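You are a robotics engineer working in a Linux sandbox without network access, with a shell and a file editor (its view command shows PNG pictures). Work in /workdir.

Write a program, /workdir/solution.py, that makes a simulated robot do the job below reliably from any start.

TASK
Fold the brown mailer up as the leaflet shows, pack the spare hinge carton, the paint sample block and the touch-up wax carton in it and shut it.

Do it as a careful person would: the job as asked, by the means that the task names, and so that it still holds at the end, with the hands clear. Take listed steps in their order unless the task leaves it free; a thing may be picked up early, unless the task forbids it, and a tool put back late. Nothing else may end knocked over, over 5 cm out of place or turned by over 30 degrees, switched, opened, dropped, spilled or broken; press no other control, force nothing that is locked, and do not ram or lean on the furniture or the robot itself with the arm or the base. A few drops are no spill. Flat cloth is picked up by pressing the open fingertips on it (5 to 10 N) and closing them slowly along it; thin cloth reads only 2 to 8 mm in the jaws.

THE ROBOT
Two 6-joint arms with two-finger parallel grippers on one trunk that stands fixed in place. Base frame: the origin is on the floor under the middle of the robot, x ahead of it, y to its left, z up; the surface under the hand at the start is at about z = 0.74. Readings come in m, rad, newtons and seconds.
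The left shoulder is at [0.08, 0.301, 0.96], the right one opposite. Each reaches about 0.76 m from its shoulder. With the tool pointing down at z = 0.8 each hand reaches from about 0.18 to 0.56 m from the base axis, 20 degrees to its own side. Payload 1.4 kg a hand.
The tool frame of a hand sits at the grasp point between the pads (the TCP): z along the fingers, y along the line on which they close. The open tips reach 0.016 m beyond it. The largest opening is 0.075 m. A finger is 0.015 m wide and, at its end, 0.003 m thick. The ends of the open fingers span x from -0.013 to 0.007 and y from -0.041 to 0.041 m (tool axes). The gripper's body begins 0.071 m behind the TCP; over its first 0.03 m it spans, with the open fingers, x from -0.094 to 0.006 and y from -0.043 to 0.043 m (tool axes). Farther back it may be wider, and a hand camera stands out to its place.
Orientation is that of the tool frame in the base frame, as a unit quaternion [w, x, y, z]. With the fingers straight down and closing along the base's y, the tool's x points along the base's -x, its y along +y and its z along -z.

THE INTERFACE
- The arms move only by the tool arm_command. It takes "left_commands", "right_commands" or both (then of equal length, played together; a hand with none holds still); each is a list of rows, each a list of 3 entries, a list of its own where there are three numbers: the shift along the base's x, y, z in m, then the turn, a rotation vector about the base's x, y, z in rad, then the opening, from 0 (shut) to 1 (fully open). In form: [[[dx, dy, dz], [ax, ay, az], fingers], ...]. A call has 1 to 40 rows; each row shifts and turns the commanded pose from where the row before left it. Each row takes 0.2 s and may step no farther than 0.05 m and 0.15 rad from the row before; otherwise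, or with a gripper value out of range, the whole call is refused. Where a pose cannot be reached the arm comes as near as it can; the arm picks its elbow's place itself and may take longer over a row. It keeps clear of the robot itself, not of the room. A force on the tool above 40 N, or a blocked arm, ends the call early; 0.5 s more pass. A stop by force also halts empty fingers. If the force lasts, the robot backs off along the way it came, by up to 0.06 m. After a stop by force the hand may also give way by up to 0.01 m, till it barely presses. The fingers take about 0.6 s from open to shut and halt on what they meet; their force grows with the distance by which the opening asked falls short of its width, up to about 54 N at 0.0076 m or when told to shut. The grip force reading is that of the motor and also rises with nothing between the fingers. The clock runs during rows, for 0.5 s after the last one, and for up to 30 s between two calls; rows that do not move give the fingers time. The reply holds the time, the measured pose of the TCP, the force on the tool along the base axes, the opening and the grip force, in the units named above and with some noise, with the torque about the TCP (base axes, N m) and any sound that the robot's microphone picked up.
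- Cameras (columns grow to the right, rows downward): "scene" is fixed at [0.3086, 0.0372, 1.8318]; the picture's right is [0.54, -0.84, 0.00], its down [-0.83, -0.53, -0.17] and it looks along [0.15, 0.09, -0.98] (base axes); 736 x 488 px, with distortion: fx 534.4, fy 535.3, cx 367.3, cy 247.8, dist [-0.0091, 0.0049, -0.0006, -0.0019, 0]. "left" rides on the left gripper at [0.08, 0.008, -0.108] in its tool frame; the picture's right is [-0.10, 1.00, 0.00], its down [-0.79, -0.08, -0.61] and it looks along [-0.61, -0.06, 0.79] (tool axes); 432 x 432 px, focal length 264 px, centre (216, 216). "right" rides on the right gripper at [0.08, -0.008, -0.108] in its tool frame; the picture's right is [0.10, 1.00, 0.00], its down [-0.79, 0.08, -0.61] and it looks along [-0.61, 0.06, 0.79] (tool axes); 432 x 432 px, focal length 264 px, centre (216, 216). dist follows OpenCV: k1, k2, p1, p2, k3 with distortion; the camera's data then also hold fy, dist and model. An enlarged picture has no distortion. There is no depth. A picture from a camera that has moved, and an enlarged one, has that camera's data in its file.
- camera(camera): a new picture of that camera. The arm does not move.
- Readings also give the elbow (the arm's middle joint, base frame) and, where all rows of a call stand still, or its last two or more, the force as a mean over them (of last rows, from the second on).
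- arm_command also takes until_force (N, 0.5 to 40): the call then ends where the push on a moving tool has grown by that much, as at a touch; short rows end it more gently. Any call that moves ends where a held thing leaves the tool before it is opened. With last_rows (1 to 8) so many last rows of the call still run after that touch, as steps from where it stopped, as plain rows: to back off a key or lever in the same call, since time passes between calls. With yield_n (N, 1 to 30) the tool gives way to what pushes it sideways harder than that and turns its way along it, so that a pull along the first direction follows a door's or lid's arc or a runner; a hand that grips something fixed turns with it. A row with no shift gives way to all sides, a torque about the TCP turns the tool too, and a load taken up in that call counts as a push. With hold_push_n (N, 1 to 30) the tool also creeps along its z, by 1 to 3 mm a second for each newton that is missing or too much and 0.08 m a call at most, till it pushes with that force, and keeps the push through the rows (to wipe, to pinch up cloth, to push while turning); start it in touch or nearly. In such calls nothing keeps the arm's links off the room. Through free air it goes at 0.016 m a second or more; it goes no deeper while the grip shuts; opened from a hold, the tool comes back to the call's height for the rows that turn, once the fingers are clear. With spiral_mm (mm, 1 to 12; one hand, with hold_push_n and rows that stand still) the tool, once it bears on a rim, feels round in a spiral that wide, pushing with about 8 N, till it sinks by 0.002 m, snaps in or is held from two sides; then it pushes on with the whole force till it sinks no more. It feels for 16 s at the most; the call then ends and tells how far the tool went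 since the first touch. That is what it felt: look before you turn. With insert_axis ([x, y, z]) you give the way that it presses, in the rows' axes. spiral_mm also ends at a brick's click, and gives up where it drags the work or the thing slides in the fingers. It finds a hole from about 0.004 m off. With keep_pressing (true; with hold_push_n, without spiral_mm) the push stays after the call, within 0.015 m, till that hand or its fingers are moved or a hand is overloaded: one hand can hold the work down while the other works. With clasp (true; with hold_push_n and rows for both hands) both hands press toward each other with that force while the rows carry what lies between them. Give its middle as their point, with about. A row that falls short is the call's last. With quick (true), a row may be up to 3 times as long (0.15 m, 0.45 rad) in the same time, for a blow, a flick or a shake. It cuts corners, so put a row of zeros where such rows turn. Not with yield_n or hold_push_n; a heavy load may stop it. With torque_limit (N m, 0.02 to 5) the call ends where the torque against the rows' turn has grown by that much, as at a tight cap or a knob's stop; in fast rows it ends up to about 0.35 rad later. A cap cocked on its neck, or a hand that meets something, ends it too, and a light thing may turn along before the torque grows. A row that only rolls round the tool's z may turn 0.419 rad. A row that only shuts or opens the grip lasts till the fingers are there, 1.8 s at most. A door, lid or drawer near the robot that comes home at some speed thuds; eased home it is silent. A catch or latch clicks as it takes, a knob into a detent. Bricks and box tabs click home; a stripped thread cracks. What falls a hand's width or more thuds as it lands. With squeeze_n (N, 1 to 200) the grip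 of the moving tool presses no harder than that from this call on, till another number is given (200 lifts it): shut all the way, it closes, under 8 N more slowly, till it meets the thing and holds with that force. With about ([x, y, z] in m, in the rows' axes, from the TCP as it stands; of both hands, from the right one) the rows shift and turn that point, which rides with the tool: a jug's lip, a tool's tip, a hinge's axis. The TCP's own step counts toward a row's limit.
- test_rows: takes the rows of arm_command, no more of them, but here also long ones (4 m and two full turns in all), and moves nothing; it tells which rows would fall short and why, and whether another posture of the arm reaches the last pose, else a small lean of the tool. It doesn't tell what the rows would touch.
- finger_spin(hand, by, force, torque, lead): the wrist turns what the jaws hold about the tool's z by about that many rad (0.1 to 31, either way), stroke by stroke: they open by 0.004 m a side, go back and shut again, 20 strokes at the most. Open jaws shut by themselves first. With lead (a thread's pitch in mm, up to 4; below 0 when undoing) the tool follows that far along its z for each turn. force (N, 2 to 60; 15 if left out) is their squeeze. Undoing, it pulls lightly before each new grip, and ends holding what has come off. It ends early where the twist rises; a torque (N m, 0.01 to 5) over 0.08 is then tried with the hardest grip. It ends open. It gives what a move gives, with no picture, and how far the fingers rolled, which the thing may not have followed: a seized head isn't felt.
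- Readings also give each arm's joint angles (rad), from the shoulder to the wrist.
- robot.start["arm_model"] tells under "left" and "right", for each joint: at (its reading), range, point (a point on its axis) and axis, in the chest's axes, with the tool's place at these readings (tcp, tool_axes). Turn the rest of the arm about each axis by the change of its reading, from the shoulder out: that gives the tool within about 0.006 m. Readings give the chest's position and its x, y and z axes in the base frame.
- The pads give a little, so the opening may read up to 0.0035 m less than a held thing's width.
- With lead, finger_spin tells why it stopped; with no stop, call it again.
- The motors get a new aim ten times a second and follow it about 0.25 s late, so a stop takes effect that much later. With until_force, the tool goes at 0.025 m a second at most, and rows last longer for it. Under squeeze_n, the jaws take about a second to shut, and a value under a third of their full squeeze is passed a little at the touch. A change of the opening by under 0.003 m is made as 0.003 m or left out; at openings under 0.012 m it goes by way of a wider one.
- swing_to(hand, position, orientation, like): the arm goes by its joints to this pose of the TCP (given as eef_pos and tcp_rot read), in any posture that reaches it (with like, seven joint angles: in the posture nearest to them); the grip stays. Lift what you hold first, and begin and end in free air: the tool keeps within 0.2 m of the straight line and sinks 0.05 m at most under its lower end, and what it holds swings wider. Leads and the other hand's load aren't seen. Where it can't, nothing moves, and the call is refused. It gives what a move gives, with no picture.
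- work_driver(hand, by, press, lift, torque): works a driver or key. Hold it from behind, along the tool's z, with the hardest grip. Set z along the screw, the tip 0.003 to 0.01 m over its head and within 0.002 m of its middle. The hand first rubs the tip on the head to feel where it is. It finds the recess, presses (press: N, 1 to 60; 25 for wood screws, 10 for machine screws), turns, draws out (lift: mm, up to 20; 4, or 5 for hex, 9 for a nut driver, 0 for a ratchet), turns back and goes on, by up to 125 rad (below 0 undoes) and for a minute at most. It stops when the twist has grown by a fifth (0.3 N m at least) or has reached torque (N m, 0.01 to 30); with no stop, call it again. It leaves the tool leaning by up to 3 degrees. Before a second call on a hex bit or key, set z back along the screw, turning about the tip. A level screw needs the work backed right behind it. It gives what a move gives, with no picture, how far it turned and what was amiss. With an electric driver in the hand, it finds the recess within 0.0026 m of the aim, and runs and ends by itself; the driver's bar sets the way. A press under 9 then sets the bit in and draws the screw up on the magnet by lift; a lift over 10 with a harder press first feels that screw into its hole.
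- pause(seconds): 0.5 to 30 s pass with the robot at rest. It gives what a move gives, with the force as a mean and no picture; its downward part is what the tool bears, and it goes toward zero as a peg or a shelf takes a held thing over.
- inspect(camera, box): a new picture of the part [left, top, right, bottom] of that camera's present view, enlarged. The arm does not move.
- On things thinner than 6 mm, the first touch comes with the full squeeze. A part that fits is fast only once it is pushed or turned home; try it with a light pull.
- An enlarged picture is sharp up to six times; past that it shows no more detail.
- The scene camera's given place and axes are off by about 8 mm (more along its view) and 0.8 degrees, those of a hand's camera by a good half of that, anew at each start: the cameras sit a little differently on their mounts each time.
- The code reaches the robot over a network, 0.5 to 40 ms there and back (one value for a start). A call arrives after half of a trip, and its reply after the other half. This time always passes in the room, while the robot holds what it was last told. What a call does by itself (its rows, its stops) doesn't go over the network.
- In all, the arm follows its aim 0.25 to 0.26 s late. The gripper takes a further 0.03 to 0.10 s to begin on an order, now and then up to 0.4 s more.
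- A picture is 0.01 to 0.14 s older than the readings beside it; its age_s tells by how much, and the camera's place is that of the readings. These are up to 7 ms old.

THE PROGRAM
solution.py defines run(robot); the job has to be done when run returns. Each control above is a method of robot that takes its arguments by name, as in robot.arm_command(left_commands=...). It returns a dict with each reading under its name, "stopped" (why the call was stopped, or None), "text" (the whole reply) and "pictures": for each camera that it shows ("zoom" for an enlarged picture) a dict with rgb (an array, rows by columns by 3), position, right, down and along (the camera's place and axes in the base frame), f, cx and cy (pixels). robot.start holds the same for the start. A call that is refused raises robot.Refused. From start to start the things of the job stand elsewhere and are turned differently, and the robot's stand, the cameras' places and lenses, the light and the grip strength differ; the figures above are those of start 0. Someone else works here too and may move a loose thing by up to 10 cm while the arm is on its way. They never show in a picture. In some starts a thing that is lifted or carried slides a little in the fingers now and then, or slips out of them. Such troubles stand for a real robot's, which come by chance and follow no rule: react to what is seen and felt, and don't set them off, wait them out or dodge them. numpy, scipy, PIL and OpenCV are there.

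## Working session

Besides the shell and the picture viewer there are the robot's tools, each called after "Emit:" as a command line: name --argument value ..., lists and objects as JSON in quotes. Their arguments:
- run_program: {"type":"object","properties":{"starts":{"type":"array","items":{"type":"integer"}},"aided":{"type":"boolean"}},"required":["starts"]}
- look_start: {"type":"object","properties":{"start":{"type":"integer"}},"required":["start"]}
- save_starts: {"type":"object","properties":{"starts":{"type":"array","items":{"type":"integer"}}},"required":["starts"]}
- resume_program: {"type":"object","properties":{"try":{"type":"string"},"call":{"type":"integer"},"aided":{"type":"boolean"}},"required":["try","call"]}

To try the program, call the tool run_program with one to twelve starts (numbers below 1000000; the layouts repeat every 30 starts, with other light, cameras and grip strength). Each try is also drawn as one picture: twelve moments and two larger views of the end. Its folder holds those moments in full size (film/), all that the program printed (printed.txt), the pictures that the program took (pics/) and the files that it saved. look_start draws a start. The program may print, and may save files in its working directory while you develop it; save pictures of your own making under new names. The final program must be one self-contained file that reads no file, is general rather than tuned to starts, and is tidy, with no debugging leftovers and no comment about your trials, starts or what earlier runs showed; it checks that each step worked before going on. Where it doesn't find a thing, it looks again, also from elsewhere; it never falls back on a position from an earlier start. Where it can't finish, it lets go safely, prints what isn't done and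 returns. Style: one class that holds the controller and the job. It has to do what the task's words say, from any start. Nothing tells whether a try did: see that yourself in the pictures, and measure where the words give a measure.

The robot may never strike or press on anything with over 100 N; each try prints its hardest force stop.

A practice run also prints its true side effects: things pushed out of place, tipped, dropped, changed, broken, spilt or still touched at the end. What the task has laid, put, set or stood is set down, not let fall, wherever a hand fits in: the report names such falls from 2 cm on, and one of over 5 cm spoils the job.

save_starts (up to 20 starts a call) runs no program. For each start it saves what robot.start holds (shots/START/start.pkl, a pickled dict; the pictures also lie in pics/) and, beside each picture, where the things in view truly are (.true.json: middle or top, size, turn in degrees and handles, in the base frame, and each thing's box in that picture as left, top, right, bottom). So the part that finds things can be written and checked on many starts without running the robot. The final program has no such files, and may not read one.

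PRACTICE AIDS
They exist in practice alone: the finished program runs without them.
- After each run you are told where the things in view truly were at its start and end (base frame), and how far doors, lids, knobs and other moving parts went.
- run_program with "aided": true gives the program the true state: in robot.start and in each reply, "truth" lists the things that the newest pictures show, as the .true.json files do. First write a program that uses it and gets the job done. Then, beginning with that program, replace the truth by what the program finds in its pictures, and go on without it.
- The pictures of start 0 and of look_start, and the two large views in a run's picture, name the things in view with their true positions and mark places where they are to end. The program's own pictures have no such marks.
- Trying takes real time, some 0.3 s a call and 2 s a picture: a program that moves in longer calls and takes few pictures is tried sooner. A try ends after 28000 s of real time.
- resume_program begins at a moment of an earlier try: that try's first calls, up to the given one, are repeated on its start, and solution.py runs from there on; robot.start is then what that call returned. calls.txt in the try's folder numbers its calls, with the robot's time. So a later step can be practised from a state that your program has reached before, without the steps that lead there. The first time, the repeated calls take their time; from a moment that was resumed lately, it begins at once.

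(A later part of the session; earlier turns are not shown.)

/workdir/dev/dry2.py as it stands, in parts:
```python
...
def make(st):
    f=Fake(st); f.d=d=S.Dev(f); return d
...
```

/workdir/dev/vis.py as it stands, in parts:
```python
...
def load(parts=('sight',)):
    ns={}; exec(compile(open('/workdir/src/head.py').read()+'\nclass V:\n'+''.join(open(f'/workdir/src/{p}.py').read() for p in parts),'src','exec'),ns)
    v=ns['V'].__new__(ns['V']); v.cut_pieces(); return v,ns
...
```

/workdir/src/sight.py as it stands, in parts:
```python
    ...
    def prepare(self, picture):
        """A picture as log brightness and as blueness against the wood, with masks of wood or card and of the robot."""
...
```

Emit:
run_program --starts '[11,17,24,4]' --aided true

```text
start 11: the program ran to its end; ended at 495 s after 267 calls; force stops 0; side effects: none; picture: runs/117_start11/film.png
truly, at the start (base frame, m): brown mailer middle [0.336, -0.181, 0.741], turned -28.0 degrees; spare hinge carton middle [0.509, 0.265, 0.75], turned -149.0 degrees; brown mailer inside top [0.337, -0.178, 0.743], turned -28.0 degrees; paint sample block middle [0.324, 0.186, 0.748], turned -30.0 degrees; touch-up wax carton middle [0.433, -0.402, 0.749], turned -137.0 degrees; brown mailer left lid wing middle [0.32, 0.039, 0.741], turned to 0.0 degrees (shut 90.0, open 0.0); brown mailer left back ear middle [0.266, -0.04, 0.741], turned to 0.0 degrees (shut 90.0, open 0.0); brown mailer front wall middle [0.292, -0.264, 0.741], turned to 0.0 degrees (shut 90.0, open 0.0); brown mailer right front ear middle [0.405, -0.322, 0.741], turned to -0.0 degrees (shut 90.0, open 0.0); brown mailer right outer wall middle [0.456, -0.244, 0.741], turned to 0.0 degrees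 (shut 90.0, open 0.0); brown mailer back wall middle [0.379, -0.098, 0.741], turned to -0.0 degrees (shut 90.0, open 0.0); brown mailer lid middle [0.422, -0.016, 0.741], turned to -0.0 degrees (shut 90.0, open 0.0); brown mailer left front ear middle [0.18, -0.204, 0.741], turned to -0.0 degrees (shut 90.0, open 0.0); brown mailer left outer wall middle [0.215, -0.118, 0.741], turned to 0.0 degrees (shut 90.0, open 0.0); brown mailer left wall top middle [0.184, -0.101, 0.741], turned to 0.0 degrees (shut 90.0, open 0.0); brown mailer left inner wall middle [0.152, -0.085, 0.741], turned to 0.0 degrees (shut 90.0, open 0.0)
truly, at the end (base frame, m): brown mailer middle [0.403, -0.007, 0.741], turned -90.0 degrees; spare hinge carton middle [0.517, 0.438, 0.75], turned -163.0 degrees; brown mailer inside top [0.407, -0.007, 0.743], turned -90.0 degrees; paint sample block middle [0.341, 0.47, 0.748], turned 32.0 degrees; touch-up wax carton middle [0.416, -0.453, 0.749], turned 157.0 degrees
truly, parts that move: brown mailer left lid wing turns from 90 (shut) to 0 (open) degrees: 0 at the start, -0.1 to 0 on the way, -0.1 at the end; brown mailer left back ear turns from 90 (shut) to 0 (open) degrees: 0 at the start, -56.2 to 0 on the way, -30.5 at the end; brown mailer front wall turns from 90 (shut) to 0 (open) degrees: 0 at the start, 0 to 146.4 on the way, 82.5 at the end; brown mailer right front ear turns from 90 (shut) to 0 (open) degrees: -0 at the start, -15.8 to -0 on the way, -10.5 at the end; brown mailer right outer wall turns from 90 (shut) to 0 (open) degrees: 0 at the start, 0 to 0.2 on the way, 0.1 at the end; brown mailer back wall turns from 90 (shut) to 0 (open) degrees: -0 at the start, -0 to 155.3 on the way, 89.2 at the end; brown mailer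 lid turns from 90 (shut) to 0 (open) degrees: -0 at the start, -24.1 to 37.7 on the way, -3.5 at the end; brown mailer left front ear turns from 90 (shut) to 0 (open) degrees: -0 at the start, -23.7 to -0 on the way, -10.5 at the end
FW=87 BW=93 L=-4 FE-=-10 BE-=-30 FE+=-10 BE+=-30 @379,-69/-9
FW=82? BW=89? L=-4? FE-=-10? BE-=-30? FE+=-10? BE+=-30? @403,-7/-90

start 17: the program ran to its end; ended at 247 s after 151 calls; force stops 0; side effects: none; picture: runs/117_start17/film.png
truly, at the start (base frame, m): brown mailer middle [0.549, -0.004, 0.741], turned 72.0 degrees; spare hinge carton middle [0.451, 0.402, 0.75], turned -102.0 degrees; brown mailer inside top [0.545, -0.003, 0.743], turned 72.0 degrees; paint sample block middle [0.58, 0.297, 0.748], turned -12.0 degrees; touch-up wax carton middle [0.481, -0.341, 0.749], turned 101.0 degrees; brown mailer left inner wall middle [0.486, -0.202, 0.741], turned to 0.0 degrees (shut 90.0, open 0.0); brown mailer left wall top middle [0.496, -0.168, 0.741], turned to 0.0 degrees (shut 90.0, open 0.0); brown mailer left outer wall middle [0.508, -0.134, 0.741], turned to 0.0 degrees (shut 90.0, open 0.0)
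truly, at the end (base frame, m): brown mailer middle [0.549, -0.004, 0.741], turned 72.0 degrees; spare hinge carton middle [0.559, 0.454, 0.75], turned -163.0 degrees; brown mailer inside top [0.545, -0.003, 0.743], turned 72.0 degrees; paint sample block middle [0.571, 0.378, 0.748], turned -5.0 degrees; touch-up wax carton middle [0.487, -0.44, 0.749], turned 163.0 degrees
truly, parts that move: brown mailer left inner wall turns from 90 (shut) to 0 (open) degrees: 0 at the start, 0 to 0 on the way, 0 at the end; brown mailer left wall top turns from 90 (shut) to 0 (open) degrees: 0 at the start, 0 to 0 on the way, 0 at the end; brown mailer left outer wall turns from 90 (shut) to 0 (open) degrees: 0 at the start, 0 to 0 on the way, 0 at the end; brown mailer back wall turns from 90 (shut) to 0 (open) degrees: -0 at the start, -0 to -0 on the way, -0 at the end; brown mailer right back ear turns from 90 (shut) to 0 (open) degrees: 0 at the start, 0 to 0 on the way, 0 at the end; brown mailer right outer wall turns from 90 (shut) to 0 (open) degrees: 0 at the start, 0 to 0 on the way, 0 at the end; brown mailer front wall turns from 90 (shut) to 0 (open) degrees: 0 at the start, 0 to 0 on the way, 0 at the end; brown mailer lid turns from 90 (shut) to 0 (open) degrees: -0 at the start, -0 to -0 on the way, -0 at the end
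FAILED RuntimeError('the paint sample block is not found')

start 24: the program ran to its end; ended at 221 s after 141 calls; force stops 0; side effects: none; picture: runs/117_start24/film.png
truly, at the start (base frame, m): brown mailer middle [0.389, -0.137, 0.741], turned -168.0 degrees; spare hinge carton middle [0.477, 0.121, 0.75], turned -101.0 degrees; brown mailer inside top [0.39, -0.141, 0.743], turned -168.0 degrees; paint sample block middle [0.228, 0.178, 0.748], turned -112.0 degrees; touch-up wax carton middle [0.264, -0.502, 0.749], turned -165.0 degrees; brown mailer right back ear middle [0.285, -0.255, 0.741], turned to 0.0 degrees (shut 90.0, open 0.0); brown mailer right lid wing middle [0.316, -0.345, 0.741], turned to 0.0 degrees (shut 90.0, open 0.0); brown mailer right outer wall middle [0.256, -0.167, 0.741], turned to 0.0 degrees (shut 90.0, open 0.0); brown mailer back wall middle [0.409, -0.229, 0.741], turned to -0.0 degrees (shut 90.0, open 0.0); brown mailer right wall top middle [0.221, -0.174, 0.741], turned to 0.0 degrees (shut 90.0, open 0.0); brown mailer right inner wall middle [0.187, -0.182, 0.741], turned to 0.0 degrees (shut 90.0, open 0.0); brown mailer lid middle [0.429, -0.32, 0.741], turned to -0.0 degrees (shut 90.0, open 0.0); brown mailer right front ear middle [0.245, -0.074, 0.741], turned to -0.0 degrees (shut 90.0, open 0.0); brown mailer front wall middle [0.369, -0.046, 0.741], turned to 0.0 degrees (shut 90.0, open 0.0); brown mailer tuck flap middle [0.448, -0.406, 0.741], turned to -0.0 degrees (shut 90.0, open 0.0); brown mailer left back ear middle [0.533, -0.201, 0.741], turned to 0.0 degrees (shut 90.0, open 0.0)
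truly, at the end (base frame, m): brown mailer middle [0.389, -0.137, 0.742], turned -168.0 degrees; spare hinge carton middle [0.477, 0.121, 0.75], turned -101.0 degrees; brown mailer inside top [0.39, -0.14, 0.743], turned -168.0 degrees; paint sample block middle [0.18, 0.118, 0.748], turned -113.0 degrees; touch-up wax carton middle [0.398, -0.48, 0.749], turned 152.0 degrees; brown mailer right lid wing middle [0.315, -0.344, 0.742], turned to 0.0 degrees (shut 90.0, open 0.0); brown mailer tuck flap middle [0.447, -0.406, 0.742], turned to -0.0 degrees (shut 90.0, open 0.0); brown mailer right back ear middle [0.284, -0.254, 0.742], turned to 0.0 degrees (shut 90.0, open 0.0); brown mailer lid middle [0.428, -0.319, 0.742], turned to 0.1 degrees (shut 90.0, open 0.0); brown mailer right inner wall middle [0.186, -0.18, 0.742], turned to 0.0 degrees (shut 90.0, open 0.0); brown mailer right wall top middle [0.221, -0.173, 0.742], turned to 0.0 degrees (shut 90.0, open 0.0); brown mailer right outer wall middle [0.256, -0.165, 0.742], turned to -0.0 degrees (shut 90.0, open 0.0)
truly, parts that move: brown mailer right back ear turns from 90 (shut) to 0 (open) degrees: 0 at the start, 0 to 0 on the way, 0 at the end; brown mailer right lid wing turns from 90 (shut) to 0 (open) degrees: 0 at the start, 0 to 0 on the way, 0 at the end; brown mailer right outer wall turns from 90 (shut) to 0 (open) degrees: 0 at the start, 0 to 0 on the way, -0 at the end; brown mailer back wall turns from 90 (shut) to 0 (open) degrees: -0 at the start, -0 to -0 on the way, -0 at the end; brown mailer right wall top turns from 90 (shut) to 0 (open) degrees: 0 at the start, 0 to 0 on the way, 0 at the end; brown mailer right inner wall turns from 90 (shut) to 0 (open) degrees: 0 at the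 start, 0 to 0 on the way, 0 at the end; brown mailer lid turns from 90 (shut) to 0 (open) degrees: -0 at the start, -0 to 0.1 on the way, 0.1 at the end; brown mailer right front ear turns from 90 (shut) to 0 (open) degrees: -0 at the start, -0 to -0 on the way, 0 at the end
FAILED RuntimeError('the paint sample block is not found')

start 4: the program ran to its end; ended at 415 s after 219 calls; force stops 0; side effects: spares is still touched; picture: runs/117_start4/film.png
truly, at the start (base frame, m): brown mailer middle [0.491, 0.058, 0.741], turned -170.0 degrees; spare hinge carton middle [0.385, 0.325, 0.75], turned -156.0 degrees; brown mailer inside top [0.492, 0.054, 0.743], turned -170.0 degrees; paint sample block middle [0.643, 0.283, 0.748], turned 97.0 degrees; touch-up wax carton middle [0.383, -0.293, 0.749], turned -115.0 degrees; brown mailer right inner wall middle [0.287, 0.024, 0.741], turned to -0.0 degrees (shut 90.0, open 0.0); brown mailer right wall top middle [0.321, 0.03, 0.741], turned to -0.0 degrees (shut 90.0, open 0.0); brown mailer right back ear middle [0.381, -0.054, 0.741], turned to 0.0 degrees (shut 90.0, open 0.0); brown mailer right outer wall middle [0.357, 0.036, 0.741], turned to -0.0 degrees (shut 90.0, open 0.0); brown mailer right lid wing middle [0.407, -0.146, 0.741], turned to 0.0 degrees (shut 90.0, open 0.0); brown mailer right front ear middle [0.35, 0.129, 0.741], turned to -0.0 degrees (shut 90.0, open 0.0); brown mailer back wall middle [0.507, -0.034, 0.741], turned to -0.0 degrees (shut 90.0, open 0.0); brown mailer front wall middle [0.475, 0.151, 0.741], turned to 0.0 degrees (shut 90.0, open 0.0); brown mailer lid middle [0.522, -0.126, 0.741], turned to -0.0 degrees (shut 90.0, open 0.0);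 brown mailer tuck flap middle [0.537, -0.213, 0.741], turned to -0.0 degrees (shut 90.0, open 0.0); brown mailer left back ear middle [0.632, -0.012, 0.741], turned to 0.0 degrees (shut 90.0, open 0.0)
truly, at the end (base frame, m): brown mailer middle [0.438, -0.057, 0.741], turned -20.0 degrees; spare hinge carton middle [0.457, 0.45, 0.75], turned -159.0 degrees; brown mailer inside top [0.439, -0.054, 0.743], turned -20.0 degrees; paint sample block middle [0.578, 0.451, 0.748], turned 18.0 degrees; touch-up wax carton middle [0.378, -0.449, 0.749], turned 154.0 degrees; brown mailer front wall middle [0.407, -0.146, 0.742], turned to 0.0 degrees (shut 90.0, open 0.0); brown mailer back wall middle [0.47, 0.031, 0.741], turned to -0.0 degrees (shut 90.0, open 0.0); brown mailer tuck flap middle [0.53, 0.199, 0.769], turned to 0.8 degrees (shut 90.0, open 0.0); brown mailer left outer wall middle [0.31, -0.011, 0.741], turned to 0.0 degrees (shut 90.0, open 0.0); brown mailer left front ear middle [0.287, -0.102, 0.742], turned to 0.1 degrees (shut 90.0, open 0.0); brown mailer right outer wall middle [0.566, -0.103, 0.742], turned to 0.0 degrees (shut 90.0, open 0.0); brown mailer right front ear middle [0.527, -0.187, 0.742], turned to 0.2 degrees (shut 90.0, open 0.0); brown mailer left wall top middle [0.276, 0.001, 0.741], turned to -0.0 degrees (shut 90.0, open 0.0); brown mailer left back ear middle [0.349, 0.073, 0.742], turned to 0.0 degrees (shut 90.0, open 0.0); brown mailer right wall top middle [0.6, -0.115, 0.742], turned to 0.1 degrees (shut 90.0, open 0.0); brown mailer right back ear middle [0.589, -0.013, 0.742], turned to 0.0 degrees (shut 90.0, open 0.0)
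truly, parts that move: brown mailer right inner wall turns from 90 (shut) to 0 (open) degrees: -0 at the start, -0 to -0 on the way, 0 at the end; brown mailer right wall top turns from 90 (shut) to 0 (open) degrees: -0 at the start, -0 to 0.1 on the way, 0.1 at the end; brown mailer right back ear turns from 90 (shut) to 0 (open) degrees: 0 at the start, 0 to 0.1 on the way, 0 at the end; brown mailer right outer wall turns from 90 (shut) to 0 (open) degrees: -0 at the start, -0 to -0 on the way, 0 at the end; brown mailer right lid wing turns from 90 (shut) to 0 (open) degrees: 0 at the start, 0 to 0.1 on the way, 0.1 at the end; brown mailer right front ear turns from 90 (shut) to 0 (open) degrees: -0 at the start, -0 to 0.2 on the way, 0.2 at the end; brown mailer back wall turns from 90 (shut) to 0 (open) degrees: -0 at the start, -0 to 6.3 on the way, -0 at the end; brown mailer front wall turns from 90 (shut) to 0 (open) degrees: 0 at the start, 0 to 0 on the way, 0 at the end
FAILED RuntimeError('the left hand cannot reach [0.54 0.24 0.82]')
```

```bash
cd /workdir; grep -v "calibrate" runs/117_start11/log.txt | cut -c1-170 | grep -v "swing<\|rest<"; echo; grep -v "calibrate" runs/117_start4/log.txt | cut -c1-150 | tail -32 | head -22
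```

```text
#82 gauge (array([ 0.336, -0.181,  0.   ]), array([ 0.341, -0.175,  0.   ]), np.float64(1.0421744657724048)) 0.175 0.635
#100    track<pick<park r e[2 0 1] F[0 0 0] w75   @336,-181/-28
#102    track<pick<park r e[-7  2 -1] F[0 0 0] w75   @336,-181/-28
#103    pick<park<park_all r e[ 3  1 -1] F[0 0 0] w29   @336,-181/-28
#104    park<park_all r e[-1  2 -2] F[0 0 0] w29   @336,-181/-28
#105    track<set_down<park r e[-1  3 -1] F[0 0 0] w29   @336,-181/-28
#106    set_down<park<park_all r e[-4  3 -2] F[ 0  0 -1] w39   @336,-181/-28
#107    shift<park<park_all r e[ 8 -1  1] F[0 0 0] w39   @336,-181/-28
#108 PARKED touch-up wax carton [ 425 -445] 158 (array([ 4, -1]), 1)
#110    track<pick<park l e[ 0 -4  1] F[0 0 0] w75   @336,-181/-28
#112    track<pick<park l e[-5  0 -2] F[0 0 0] w75   @336,-181/-28
#113    pick<park<park_all l e[4 1 0] F[0 0 0] w47   @336,-181/-28
#114    park<park_all l e[-2  0 -1] F[0 0 0] w47   @336,-181/-28
#115    track<set_down<park l e[-5 -1  0] F[0 0 0] w47   @336,-181/-28
#116    set_down<park<park_all l e[-3  0 -1] F[ 0  0 -1] w58   @336,-181/-28
#117    shift<park<park_all l e[ 5  2 -1] F[0 0 0] w58   @336,-181/-28
#118 PARKED spare hinge carton [510 447] -162 (array([5, 2]), 0)
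#120    track<pick<park l e[-1 -1  0] F[0 0 0] w75   @336,-181/-28
#122    track<pick<park l e[-5  1 -2] F[0 0 0] w75   @336,-181/-28
#123    pick<park<park_all l e[ 3 -1 -2] F[0 0 1] w50   @336,-181/-28
#124    park<park_all l e[ 1  2 -2] F[0 0 0] w50   @336,-181/-28
#125    track<set_down<park l e[-3  0  0] F[0 0 0] w50   @336,-181/-28
#126    set_down<park<park_all l e[ 0  2 -2] F[ 0  0 -1] w59   @336,-181/-28
#127    shift<park<park_all l e[3 3 0] F[0 0 0] w59   @336,-181/-28
#130    track<pick<park l e[1 1 1] F[0 0 0] w75   @336,-181/-28
#132    track<pick<park l e[-7 -3 -2] F[0 0 0] w75   @336,-181/-28
#133    pick<park<park_all l e[ 2  2 -2] F[0 0 0] w50   @336,-181/-28
#134    park<park_all l e[-1  0  0] F[0 0 0] w50   @336,-181/-28
#135    track<set_down<park l e[-4 -2 -1] F[0 0 0] w50   @336,-181/-28
#136    set_down<park<park_all l e[-2  0 -2] F[ 0  0 -1] w59   @336,-181/-28
#137    shift<park<park_all l e[4 3 0] F[0 0 0] w59   @336,-181/-28
#140    track<pick<park l e[-2 -2 -1] F[0 0 0] w75   @336,-181/-28
#142    track<pick<park l e[-3 -2  0] F[0 0 0] w75   @336,-181/-28
#143    pick<park<park_all l e[ 3  2 -1] F[0 0 0] w50   @336,-181/-28
#144    park<park_all l e[-2  0 -1] F[0 0 0] w50   @336,-181/-28
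#145    track<set_down<park l e[-3 -1  0] F[0 0 0] w50   @336,-181/-28
#146    set_down<park<park_all l e[-3 -1 -1] F[ 0  0 -1] w59   @336,-181/-28
#147    shift<park<park_all l e[6 5 1] F[0 0 0] w59   @336,-181/-28
#150    track<pick<park l e[-2 -1  0] F[0 0 0] w75   @336,-181/-28
#152    track<pick<park l e[-4 -1  0] F[0 0 0] w75   @336,-181/-28
#153    pick<park<park_all l e[-1 -1 -2] F[0 0 0] w50   @336,-181/-28
#154    park<park_all l e[-1  0 -1] F[0 0 0] w50   @336,-181/-28
#155    track<set_down<park l e[-5 -2  0] F[0 0 0] w50   @336,-181/-28
#156    set_down<park<park_all l e[-1  0 -1] F[ 0  0 -1] w59   @336,-181/-28
#157    shift<park<park_all l e[7 5 2] F[0 0 0] w59   @336,-181/-28
#158 PARKED paint sample block [334 476] 33 (array([8, 4]), 0)
#164 LOOK [0 0] 0.0  @336,-181/-28
#165 SNAP parked  @336,-181/-28
#168    slide_blank<to_A l e[ 0 -3  2] F[0 0 0] w0 r e[ 5 -2 -1] F[0 0 0] w0   @371,-97/-9
#174 LOOK [ -6 -20] -8.0  @371,-97/-9
#177    slide_blank<to_A l e[ 1 -4  0] F[0 0 0] w0 r e[ 4  0 -1] F[0 0 0] w0   @377,-82/-6
#183 LOOK [ 0 -5] -5.0  @377,-82/-6
#186    slide_blank<to_A l e[ 2 -4  0] F[0 0 0] w0 r e[4 1 0] F[0 0 0] w0   @378,-82/-6
#192 LOOK [ 1 -5] -5.0  @378,-82/-6
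#195    slide_blank<to_A l e[ 0 -4  0] F[0 0 0] w0 r e[5 0 0] F[0 0 0] w0   @378,-82/-5
#201 LOOK [ 1 -5] -4.0  @378,-82/-5
#202 SNAP A  @378,-82/-5
#204    press<pry_lid r e[-8  1 -2] F[0 0 0] w0   @378,-82/-5
#205    press<pry_lid r e[-5  3  5] F[  0   2 -18] w0   @378,-81/-5
#207    pry_lid l e[-3  2  4] F[ 0  0 -3] w74   @378,-81/-5
#208    pry_lid l e[-6  5 -2] F[-1 -9  0] w75   @378,-81/-5
#210    pry_lid l e[-7  3 -4] F[-1 -8 -4] w75  L=38 TF=8 @378,-81/-5
#211    pry_lid l e[ 1  1 -1] F[0 0 0] w75  L=38? @378,-81/-5
#214 LOOK [0 1] 0.0 L=38? @378,-81/-5
#215    slip_under<bend_back l e[ 5  3 -7] F[0 0 0] w47  L=10 @378,-81/-5
#216    slip_under<bend_back l e[ 5 -2  4] F[ 0 -1 -2] w0  L=10 @378,-81/-5
#217    sweep<bend_back l e[-8 -2 -2] F[ 0 -1  1] w0  BW=8 L=27 @378,-81/-5
#218    sweep<bend_back l e[-1 -1  3] F[ 0 -2  2] w0  BW=32 L=29 @378,-81/-5
#219    bend_back l e[ 3 -5  0] F[0 0 0] w0  BW=10 L=29? @378,-81/-5
#220    shift<bend_back r e[ 6  1 -1] F[0 0 0] w0  BW=10? L=15 @378,-81/-5
#223 LOOK [0 0] 0.0 BW=10? L=15 @378,-81/-5
#224 SNAP bent BW=10? L=15 @378,-81/-5
#225    fold_walls l e[1 0 0] F[0 0 0] w0  BW=10 L=15 @378,-81/-5
#226    press<fold_walls l e[-6  6 -2] F[0 0 0] w0  BW=10 L=15 @378,-81/-5
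#227    press<fold_walls l e[-1  3  3] F[ 0  0 -5] w0  BW=10 L=14 @378,-80/-5 t10
#228    slip_under<fold_walls r e[-7 -4 -7] F[0 0 0] w0  BW=10 L=14 @378,-80/-5 t10
#229    slip_under<fold_walls r e[ 1 -6  0] F[ 0  1 -2] w0  BW=10 L=14 @378,-80/-5 t10
#230    shift<fold_walls l e[ 6 -2  2] F[0 0 0] w0  BW=10 L=14 @378,-80/-5 t10
#231    press<fold_walls l e[-3  0  2] F[0 0 0] w0  BW=10 L=14 @378,-80/-5 t10
#232    press<fold_walls l e[-4 -2  5] F[  0   0 -22] w0  FW=14 BW=9 L=14 @377,-80/-6
#233    sweep<fold_walls r e[1 4 0] F[0 6 3] w0  FW=48 BW=9 L=14 @377,-80/-6
#234    sweep<fold_walls r e[-12   0  -7] F[ 0  6 -3] w0  FW=121 BW=9 L=14 @377,-80/-6
#235    sweep<fold_walls r e[-12  -5  -4] F[ 0  5 -7] w0  FW=143 BW=9 L=14 FE-=-16 FE+=-16 @377,-80/-6
#236    shift<fold_walls l e[ 0 -3 -3] F[0 0 0] w0  FW=136 BW=9 L=14 FE-=-6 FE+=-6 @377,-69/-9
#237    fold_walls l e[-2  1 -5] F[0 0 0] w0  FW=137 BW=9 L=14 FE-=-5 FE+=-5 @377,-69/-9
#238    sweep<fold_walls l e[-5 -1 -2] F[ 0 -1  0] w0  FW=139 BW=16 L=20 FE-=-7 FE+=-7 @379,-72/-10
#239    sweep<fold_walls l e[-2  0 -9] F[-1 -7 -3] w0  FW=139 BW=92 L=17 FE-=-8 FE+=-8 @379,-73/-11
#240    sweep<fold_walls l e[  6 -14   8] F[ 0 -6 -3] w0  FW=139 BW=131 L=17 FE-=-8 FE+=-8? @379,-73/-11
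#241    sweep<fold_walls l e[ 3  0 13] F[ 0 -5 -6] w0  FW=139 BW=141 L=11 FE-=-8 BE-=-7 FE+=-8? BE+=-7 @379,-73/-11
#242    fold_walls l e[ 4 -7  8] F[ -1  -8 -26] w0 r e[-11   3  -7] F[  1   8 -26] w0  FW=144 BW=149 L=-14 FE-=-17 BE-=-28 FE+=-8? BE+=-28 @379,-73/-11
#244    fold_walls l e[ 1  1 -2] F[0 0 0] w0 r e[ 3 -2 -2] F[0 0 0] w0  FW=87 BW=93 L=-4 FE-=-10 BE-=-30 FE+=-10 BE+=-30 @379,-69/-9
#247 LOOK [ 1 12] -4.0 FW=87 BW=93 L=-4 FE-=-10 BE-=-30 FE+=-10 BE+=-30 @379,-69/-9
#248 SNAP walls FW=87 BW=93 L=-4 FE-=-10 BE-=-30 FE+=-10 BE+=-30 @379,-69/-9
#249    rest l e[ 8 -3  4] F[0 0 0] w0  FW=87 BW=93 L=-4 FE-=-10 BE-=-30 FE+=-10 BE+=-30 @379,-69/-9
#250    rest l e[3 2 1] F[0 0 0] w0  FW=87 BW=93 L=-4 FE-=-10 BE-=-30 FE+=-10 BE+=-30? @379,-69/-9
#252    carry r e[ 0  1 -1] F[0 0 0] w3  FW=84 BW=92 L=-4 FE-=-10 BE-=-30? FE+=-10 BE+=-30 @379,-68/-9
#253    carry r e[ 0 -2 -1] F[0 0 0] w3  FW=84 BW=91 L=-4 FE-=-10 BE-=-30? FE+=-10 BE+=-30 @402,-30/-63
#254    carry r e[4 1 1] F[0 0 0] w38  FW=83 BW=91 L=-4 FE-=-10 BE-=-30? FE+=-10 BE+=-30 @402,-30/-64
#257 LOOK [-1 -3] 0.0 FW=83 BW=91 L=-4 FE-=-10 BE-=-30? FE+=-10 BE+=-30 @402,-30/-64
#259    carry r e[ 0 -1 -4] F[0 0 0] w3  FW=84 BW=90 L=-4 FE-=-10 BE-=-30? FE+=-10 BE+=-30 @401,-31/-64
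#260    carry r e[ 1  0 -1] F[0 0 0] w3  FW=82 BW=90 L=-4 FE-=-10 BE-=-30? FE+=-10 BE+=-30 @403,-7/-90 t1
#261    carry r e[ 3  3 -1] F[0 0 0] w38  FW=82 BW=89 L=-4 FE-=-10 BE-=-30? FE+=-10 BE+=-30 @403,-7/-90
#262    rest r e[ 1  0 -1] F[0 0 0] w38  FW=82 BW=89 L=-4 FE-=-10 BE-=-30? FE+=-10 BE+=-30 @403,-7/-90
#263    rest r e[-1  0 -1] F[0 0 0] w38  FW=82? BW=89? L=-4? FE-=-10? BE-=-30? FE+=-10? BE+=-30? @403,-7/-90
#266 LOOK [-1  0] 1.0 FW=82? BW=89? L=-4? FE-=-10? BE-=-30? FE+=-10? BE+=-30? @403,-7/-90
#267 SNAP B FW=82? BW=89? L=-4? FE-=-10? BE-=-30? FE+=-10? BE+=-30? @403,-7/-90

#202    rest<slide_blank<to_A r e[4 3 0] F[0 0 0] w0   @438,-57/-20
#203    rest<slide_blank<to_A l e[ 0  0 -1] F[0 0 0] w0 r e[-2  1 -1] F[0 0 0] w0   @438,-57/-20
#206 LOOK [ 1 13] -20.9  @438,-57/-20
#207 SNAP A  @438,-57/-20
#208    swing<pry_lid r e[-1  1 -1] F[0 0 0] w0   @438,-57/-20
#209    press<pry_lid r e[-11  -2  -6] F[0 0 0] w0   @438,-57/-20
#210    press<pry_lid r e[-5  3  4] F[  1   2 -18] w0   @438,-57/-20
#211    swing<pry_lid l e[ 0 -1  1] F[0 0 0] w75   @438,-57/-20
#212    pry_lid l e[-2 -1  2] F[ 0  0 -3] w75   @438,-57/-20
#213    pry_lid l e[ 0  3 -2] F[-3 -8  0] w75   @438,-57/-20
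#215    pry_lid l e[ 0  1 -1] F[-3 -7 -4] w75  L=38 TF=7 @438,-57/-20
#216    pry_lid l e[4 1 3] F[0 0 0] w75  L=38? @438,-57/-20
#219 LOOK [0 0] 0.0 L=38? @438,-57/-20
#219    slip_under<bend_back l e[4 1 3] F[0 0 0] w75  L=38? @438,-57/-20
#219 print(d.angles())
                           ~~~~~~~~~~~^^
  File "solution.py", line 1011, in bend_back
    self.slip_under(h, P(0, 0.303, 0), V, 0.013)
    ~~~~~~~~~~~~~~~^^^^^^^^^^^^^^^^^^^^^^^^^^^^^
  File "solution.py", line 993, in slip_under
    self.move({h: to(edge + 0.02 * d + 0.04 * Z, slant(d, 55), 0)}, 0.04, 0.14)
    ~~~~~~~~~^^^^^^^^^^^^^^^^^^^^^^^^^^^^^^^^^^^^^^^^^^^^^^^^^^^^^^^^^^^^^^^^^^
```

```bash
cd /workdir; for s in 17 24; do echo == $s; grep -v "calibrate" runs/117_start$s/log.txt | cut -c1-110 | grep "^#" | tail -26; ls runs/117_start$s/pics | grep png | tail -22 | tr '\n' ' '; done; cat dev/mont.py
```

```text
== 17
#113    set_down<park<park_all r e[-2  3 -1] F[ 0  0 -1] w39   @549,-4/72
#114    shift<park<park_all r e[ 6  0 -2] F[0 0 0] w39   @549,-4/72
#115 PARKED touch-up wax carton [ 491 -448] 162 (array([-2,  0]), 0)
#116    swing<pick<park l e[-3 -2 -7] F[0 0 0] w75   @549,-4/72
#117    track<pick<park l e[-3 -6 -6] F[0 0 0] w75   @549,-4/72
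#119    track<pick<park l e[-3  0  1] F[0 0 1] w75   @549,-4/72
#120    pick<park<park_all l e[11 10  3] F[0 0 0] w0   @549,-4/72
#121    pick<park<park_all l e[ 6  6 -2] F[0 0 0] w75   @549,-4/72
#122    rest<seek_goods<pick l e[ 1  5 -6] F[0 0 0] w75   @549,-4/72
#123    rest<seek_goods<pick r e[ 3  0 -3] F[0 0 0] w39   @549,-4/72
#124    rest<seek_goods<pick l e[0 0 2] F[0 0 0] w75 r e[-2  1  2] F[0 0 0] w39   @549,-4/72
#128    swing<seek_goods<pick l e[ 3  1 -1] F[0 0 0] w75   @549,-4/72
#130    swing<seek_goods<pick l e[ 0  1 -5] F[0 0 0] w75   @549,-4/72
#132    swing<seek_goods<pick l e[ 2  1 -3] F[0 0 0] w75   @549,-4/72
#134    swing<seek_goods<pick l e[ 1 -1  1] F[0 0 0] w75   @549,-4/72
#136    swing<seek_goods<pick l e[-2 -2 -1] F[0 0 0] w75   @549,-4/72
#138    rest<seek_goods<pick l e[-1 -2 -1] F[0 0 0] w75   @549,-4/72
#139    rest<seek_goods<pick l e[ 0 -2  1] F[0 0 0] w75   @549,-4/72
#140    swing<seek_goods<pick r e[ 1  1 -1] F[0 0 0] w75   @549,-4/72
#142    swing<seek_goods<pick r e[ 0  0 -1] F[0 0 0] w75   @549,-4/72
#144    swing<seek_goods<pick r e[ 3  1 -2] F[0 0 0] w75   @549,-4/72
#146    swing<seek_goods<pick r e[0 3 2] F[0 0 0] w75   @549,-4/72
#148    swing<seek_goods<pick r e[-2  2 -1] F[0 0 0] w75   @549,-4/72
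#150    rest<seek_goods<pick r e[ 0  2 -1] F[0 0 0] w75   @549,-4/72
#151    rest<seek_goods<pick r e[ 1  2 -1] F[0 0 0] w75   @549,-4/72
#151 Traceback (most recent call last):
108_scene.png 109_zoom.png 113_scene.png 114_zoom.png 117_left.png 126_left.png 129_right.png 137_right.png 141_left.png 149_scene.png 150_zoom.png 151_zoom.png 153_left.png 155_left.png 157_left.png 159_left.png 162_left.png 166_right.png 168_right.png 170_right.png 173_right.png 175_right.png == 24
#106    set_down<park<park_all r e[-3  1 -3] F[ 0  0 -1] w40   @389,-137/-168
#107    shift<park<park_all r e[ 5 -2  0] F[0 0 0] w40   @389,-137/-168
#108 PARKED touch-up wax carton [ 400 -480] 152 (array([1, 1]), 1)
#109    swing<pull<park l e[-3  0 -3] F[0 0 0] w0   @389,-137/-168
#110    press<pull<park l e[-8  1 -1] F[0 0 0] w0   @389,-137/-168
#111    press<pull<park l e[ 0 -4 -6] F[ 0  0 -3] w0   @389,-137/-168
#112    pull<park<park_all l e[12  2 -5] F[ 1  1 -3] w0   @389,-137/-168
#113    shift<pull<park l e[10  3 -1] F[0 0 0] w0   @389,-137/-168
#114    rest<seek_goods<parked l e[12  1 -1] F[0 0 0] w0   @389,-137/-168
#115    rest<seek_goods<parked r e[ 3 -1 -1] F[0 0 0] w40   @389,-137/-168
#116    rest<seek_goods<parked l e[-1  1 -1] F[0 0 0] w0 r e[-1 -1  3] F[0 0 0] w40   @389,-137/-168
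#118    swing<seek_goods<parked l e[ 2 -2 -2] F[0 0 0] w75   @389,-137/-168
#120    swing<seek_goods<parked l e[ 0  1 -3] F[0 0 0] w75   @389,-137/-168
#122    swing<seek_goods<parked l e[1 0 1] F[0 0 0] w75   @389,-137/-168
#124    swing<seek_goods<parked l e[ 0 -1  2] F[0 0 0] w75   @389,-137/-168
#126    swing<seek_goods<parked l e[-3 -2 -1] F[0 0 0] w75   @389,-137/-168
#128    rest<seek_goods<parked l e[-1 -1  0] F[0 0 0] w75   @389,-137/-168
#129    rest<seek_goods<parked l e[ 1 -3  0] F[0 0 0] w75   @389,-137/-168
#130    swing<seek_goods<parked r e[ 3  0 -3] F[0 0 0] w74   @389,-137/-168
#132    swing<seek_goods<parked r e[-1 -1 -4] F[0 0 0] w74   @389,-137/-168
#134    swing<seek_goods<parked r e[ 2  2 -2] F[0 0 0] w74   @389,-137/-168
#136    swing<seek_goods<parked r e[0 0 0] F[0 0 0] w74   @389,-137/-168
#138    swing<seek_goods<parked r e[-2  2 -1] F[0 0 0] w74   @389,-137/-168
#140    rest<seek_goods<parked r e[-1  1 -1] F[0 0 0] w74   @389,-137/-168
#141    rest<seek_goods<parked r e[-1  2  1] F[0 0 0] w74   @389,-137/-168
#141 Traceback (most recent call last):
090_right.png 093_right.png 099_zoom.png 106_scene.png 107_zoom.png 111_scene.png 112_zoom.png 116_scene.png 118_right.png 121_right.png 129_right.png 140_scene.png 142_left.png 144_left.png 146_left.png 148_left.png 151_left.png 155_right.png 157_right.png 159_right.png 162_right.png 164_right.png import sys,glob
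from PIL import Image,ImageDraw
# mont.py run pattern [cols] [width] [first] [last]
run=sorted(glob.glob('/workdir/runs/%03d_*'%int(sys.argv[1].split('_')[0])+(sys.argv[1].split('_')[1] if '_' in sys.argv[1] else '')))[0]
pats=sys.argv[2].split(',')
fs=sorted(f for p in pats for f in glob.glob(f'{run}/pics/*{p}*.png') if not f.split('/')[-1].startswith('000'))
cols=int(sys.argv[3]) if len(sys.argv)>3 else 3
w=int(sys.argv[4]) if len(sys.argv)>4 else 480
if len(sys.argv)>5: fs=fs[int(sys.argv[5]):int(sys.argv[6]) if len(sys.argv)>6 else None]
ims=[Image.open(f).convert('RGB') for f in fs]
ims=[im.crop(((im.width-im.height)//2,0,(im.width+im.height)//2,im.height)) if 'zoom' in f else im for im,f in zip(ims,fs)]
ims=[im.resize((w,w*im.height//im.width),Image.LANCZOS) for im in ims]
h=max(im.height for im in ims)
W=Image.new('RGB',(w*cols,h*((len(ims)+cols-1)//cols)))
for i,(im,f) in enumerate(zip(ims,fs)):
    im=im.point(lambda v:min(255,int(255*(v/200)**0.85)))
    ImageDraw.Draw(im).text((3,3),f.split('/')[-1][:-4],fill=(255,255,0)); W.paste(im,((i%cols)*w,(i//cols)*h))
W.save('/tmp/a.png'); print(len(fs),W.size)
```

```bash
cd /workdir; cat > dev/m2.py <<'EOF'
"""m2.py cols width RUN_START/pic ... -> /tmp/a.png"""
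import sys,glob
from PIL import Image,ImageDraw
cols,w=int(sys.argv[1]),int(sys.argv[2]); fs=[]; run=None
for a in sys.argv[3:]:
    if '/' in a: r,a=a.split('/'); r,s=r.split('_'); run='/workdir/runs/%03d_start%s'%(int(r),s)
    fs+=sorted(glob.glob(f'{run}/film/*{a[1:]}*.png') if a[0]=='f' else glob.glob(f'{run}/pics/{a}*.png'))
ims=[Image.open(f).convert('RGB') for f in fs]
ims=[im.resize((w,w*im.height//im.width),Image.LANCZOS) for im in ims]; h=max(im.height for im in ims)
W=Image.new('RGB',(w*cols,h*((len(ims)+cols-1)//cols)))
for i,(im,f) in enumerate(zip(ims,fs)):
    im=im.point(lambda v:min(255,int(255*(v/220)**0.85)))
    ImageDraw.Draw(im).text((3,3),f.split('/')[-3]+' '+f.split('/')[-1][:-4],fill=(255,255,0)); W.paste(im,((i%cols)*w,(i//cols)*h))
W.save('/tmp/a.png'); print(len(fs),W.size)
EOF
python3 dev/m2.py 3 480 117_17/149 150 153 159 117_24/140 148
```

```text
6 (1440, 960)
```

View /tmp/a.png

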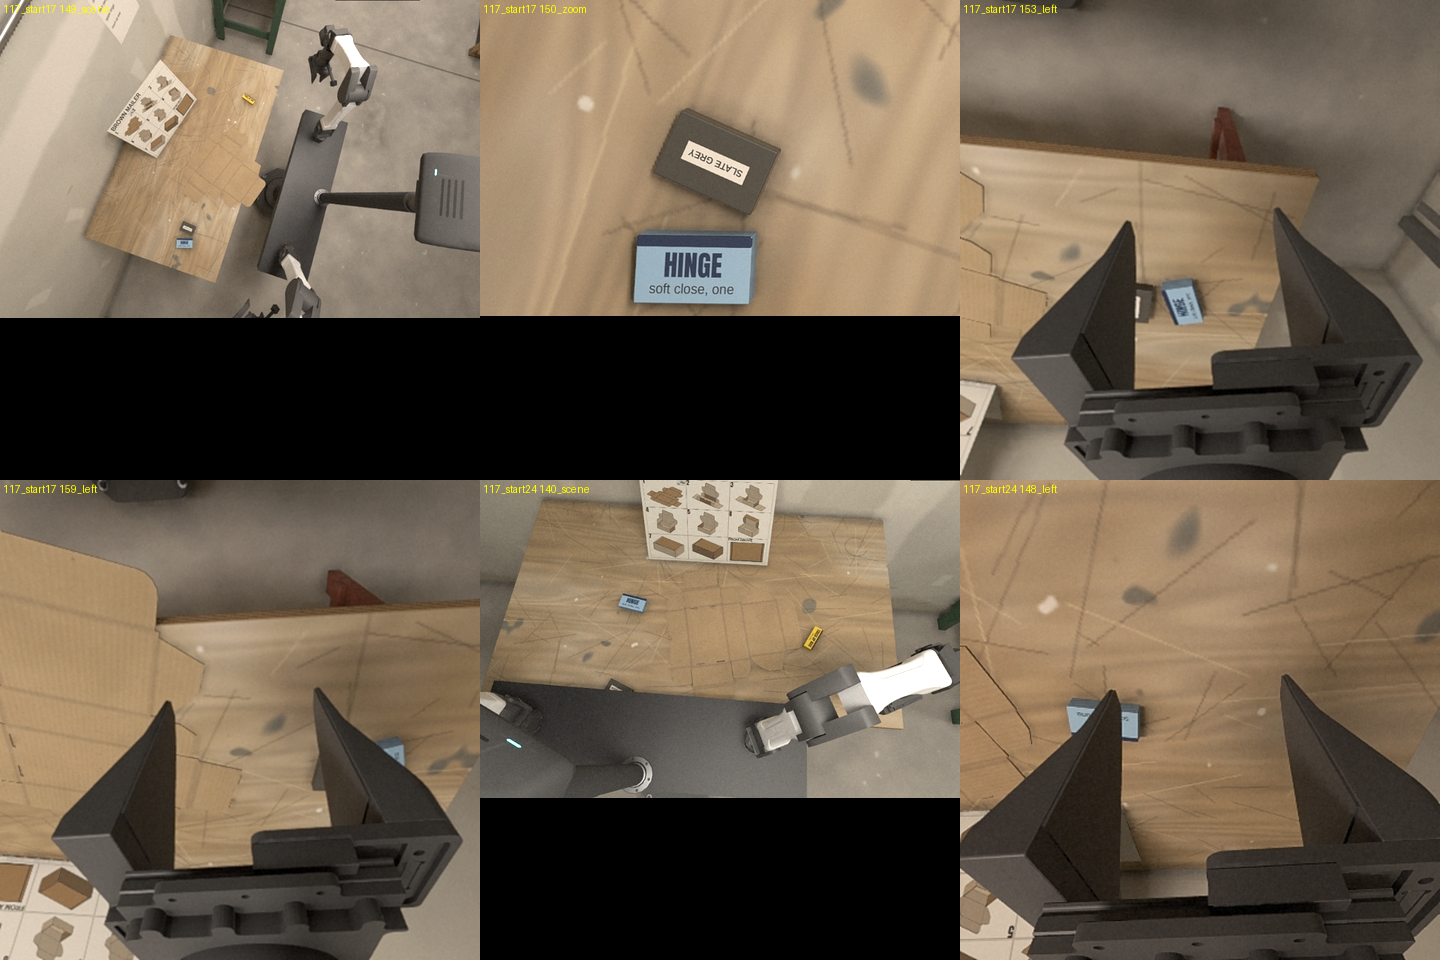

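```bash
cd /workdir; grep "LOOK\|slide_blank<to_A l.* r \|gauge" runs/117_start4/log.txt | grep -v rest | cut -c1-150; ls runs/117_start4/film; cat > /tmp/t.py <<'EOF'
import sys; sys.path.insert(0,'/workdir/dev'); from dry2 import *
import cv2
from PIL import Image
def pic(run,n):
    import glob
    f=glob.glob(f'/workdir/runs/{run}/pics/{n}*.png')[0]; j=json.load(open(f[:-3]+'json')); j['rgb']=np.array(Image.open(f).convert('RGB')); return j
d=make(17); j=pic('117_start17','150'); print([k for k in j]); v=d.prepare(j)
print(v.tint[245-15:245+15:5,340:380:8].round(2), v.tint[200:215:5,330:350:8].round(2), v.shade[240,340:380:5].round(2),v.shade[205,335].round(2),v.wood[200:215,330:350].mean())
EOF
python3 /tmp/t.py
```

```text
#79 gauge (array([0.491, 0.058, 0.   ]), array([0.486, 0.057, 0.   ]), np.float64(-0.8883240151254768)) 0.29000000000000004 0.77
#151 LOOK [0 0] 0.0  @491,58/-170
#155    slide_blank<to_A l e[ 3 -3  1] F[0 0 0] w0 r e[1 5 1] F[0 0 0] w0   @466,39/-151
#161 LOOK [59 67] -41.0  @466,39/-151
#164    slide_blank<to_A l e[6 1 0] F[0 0 0] w0 r e[3 4 0] F[0 0 0] w0   @446,11/-121
#170 LOOK [40 49] -30.0  @446,11/-121
#173    slide_blank<to_A l e[6 2 0] F[0 0 0] w0 r e[ 5  0 -1] F[0 0 0] w0   @437,-15/-87
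#179 LOOK [27 39] -26.0  @437,-15/-87
#182    slide_blank<to_A l e[ 6 -1  1] F[0 0 0] w0 r e[2 4 0] F[0 0 0] w0   @417,-44/-58
#188 LOOK [-6 22] -31.0  @417,-44/-58
#191    slide_blank<to_A l e[ 6  2 -2] F[0 0 0] w0 r e[ 4  2 -1] F[0 0 0] w0   @430,-51/-29
#197 LOOK [-7 19] -29.9  @430,-51/-29
#200    slide_blank<to_A l e[ 7  1 -2] F[0 0 0] w0 r e[3 4 1] F[0 0 0] w0   @438,-57/-20
#206 LOOK [ 1 13] -20.9  @438,-57/-20
#219 LOOK [0 0] 0.0 L=38? @438,-57/-20
00_0s.png
01_28s.png
02_47s.png
03_78s.png
04_104s.png
05_140s.png
06_149s.png
07_199s.png
08_225s.png
09_276s.png
10_336s.png
11_415s.png
['position', 'right', 'down', 'along', 'f', 'cx', 'cy', 'age_s', 'rgb']
[[0.26 0.26 0.18 0.22 0.21]
 [0.27 0.25 0.26 0.25 0.19]
 [0.26 0.28 0.26 0.25 0.26]
 [0.24 0.26 0.21 0.27 0.25]
 [0.25 0.22 0.27 0.28 0.27]
 [0.26 0.25 0.25 0.28 0.24]] [[0.19 0.22 0.21]
 [0.19 0.22 0.21]
 [0.18 0.2  0.23]] [4.7  4.86 5.24 5.32 5.3  5.3  5.32 4.9 ] 4.21 0.44
```

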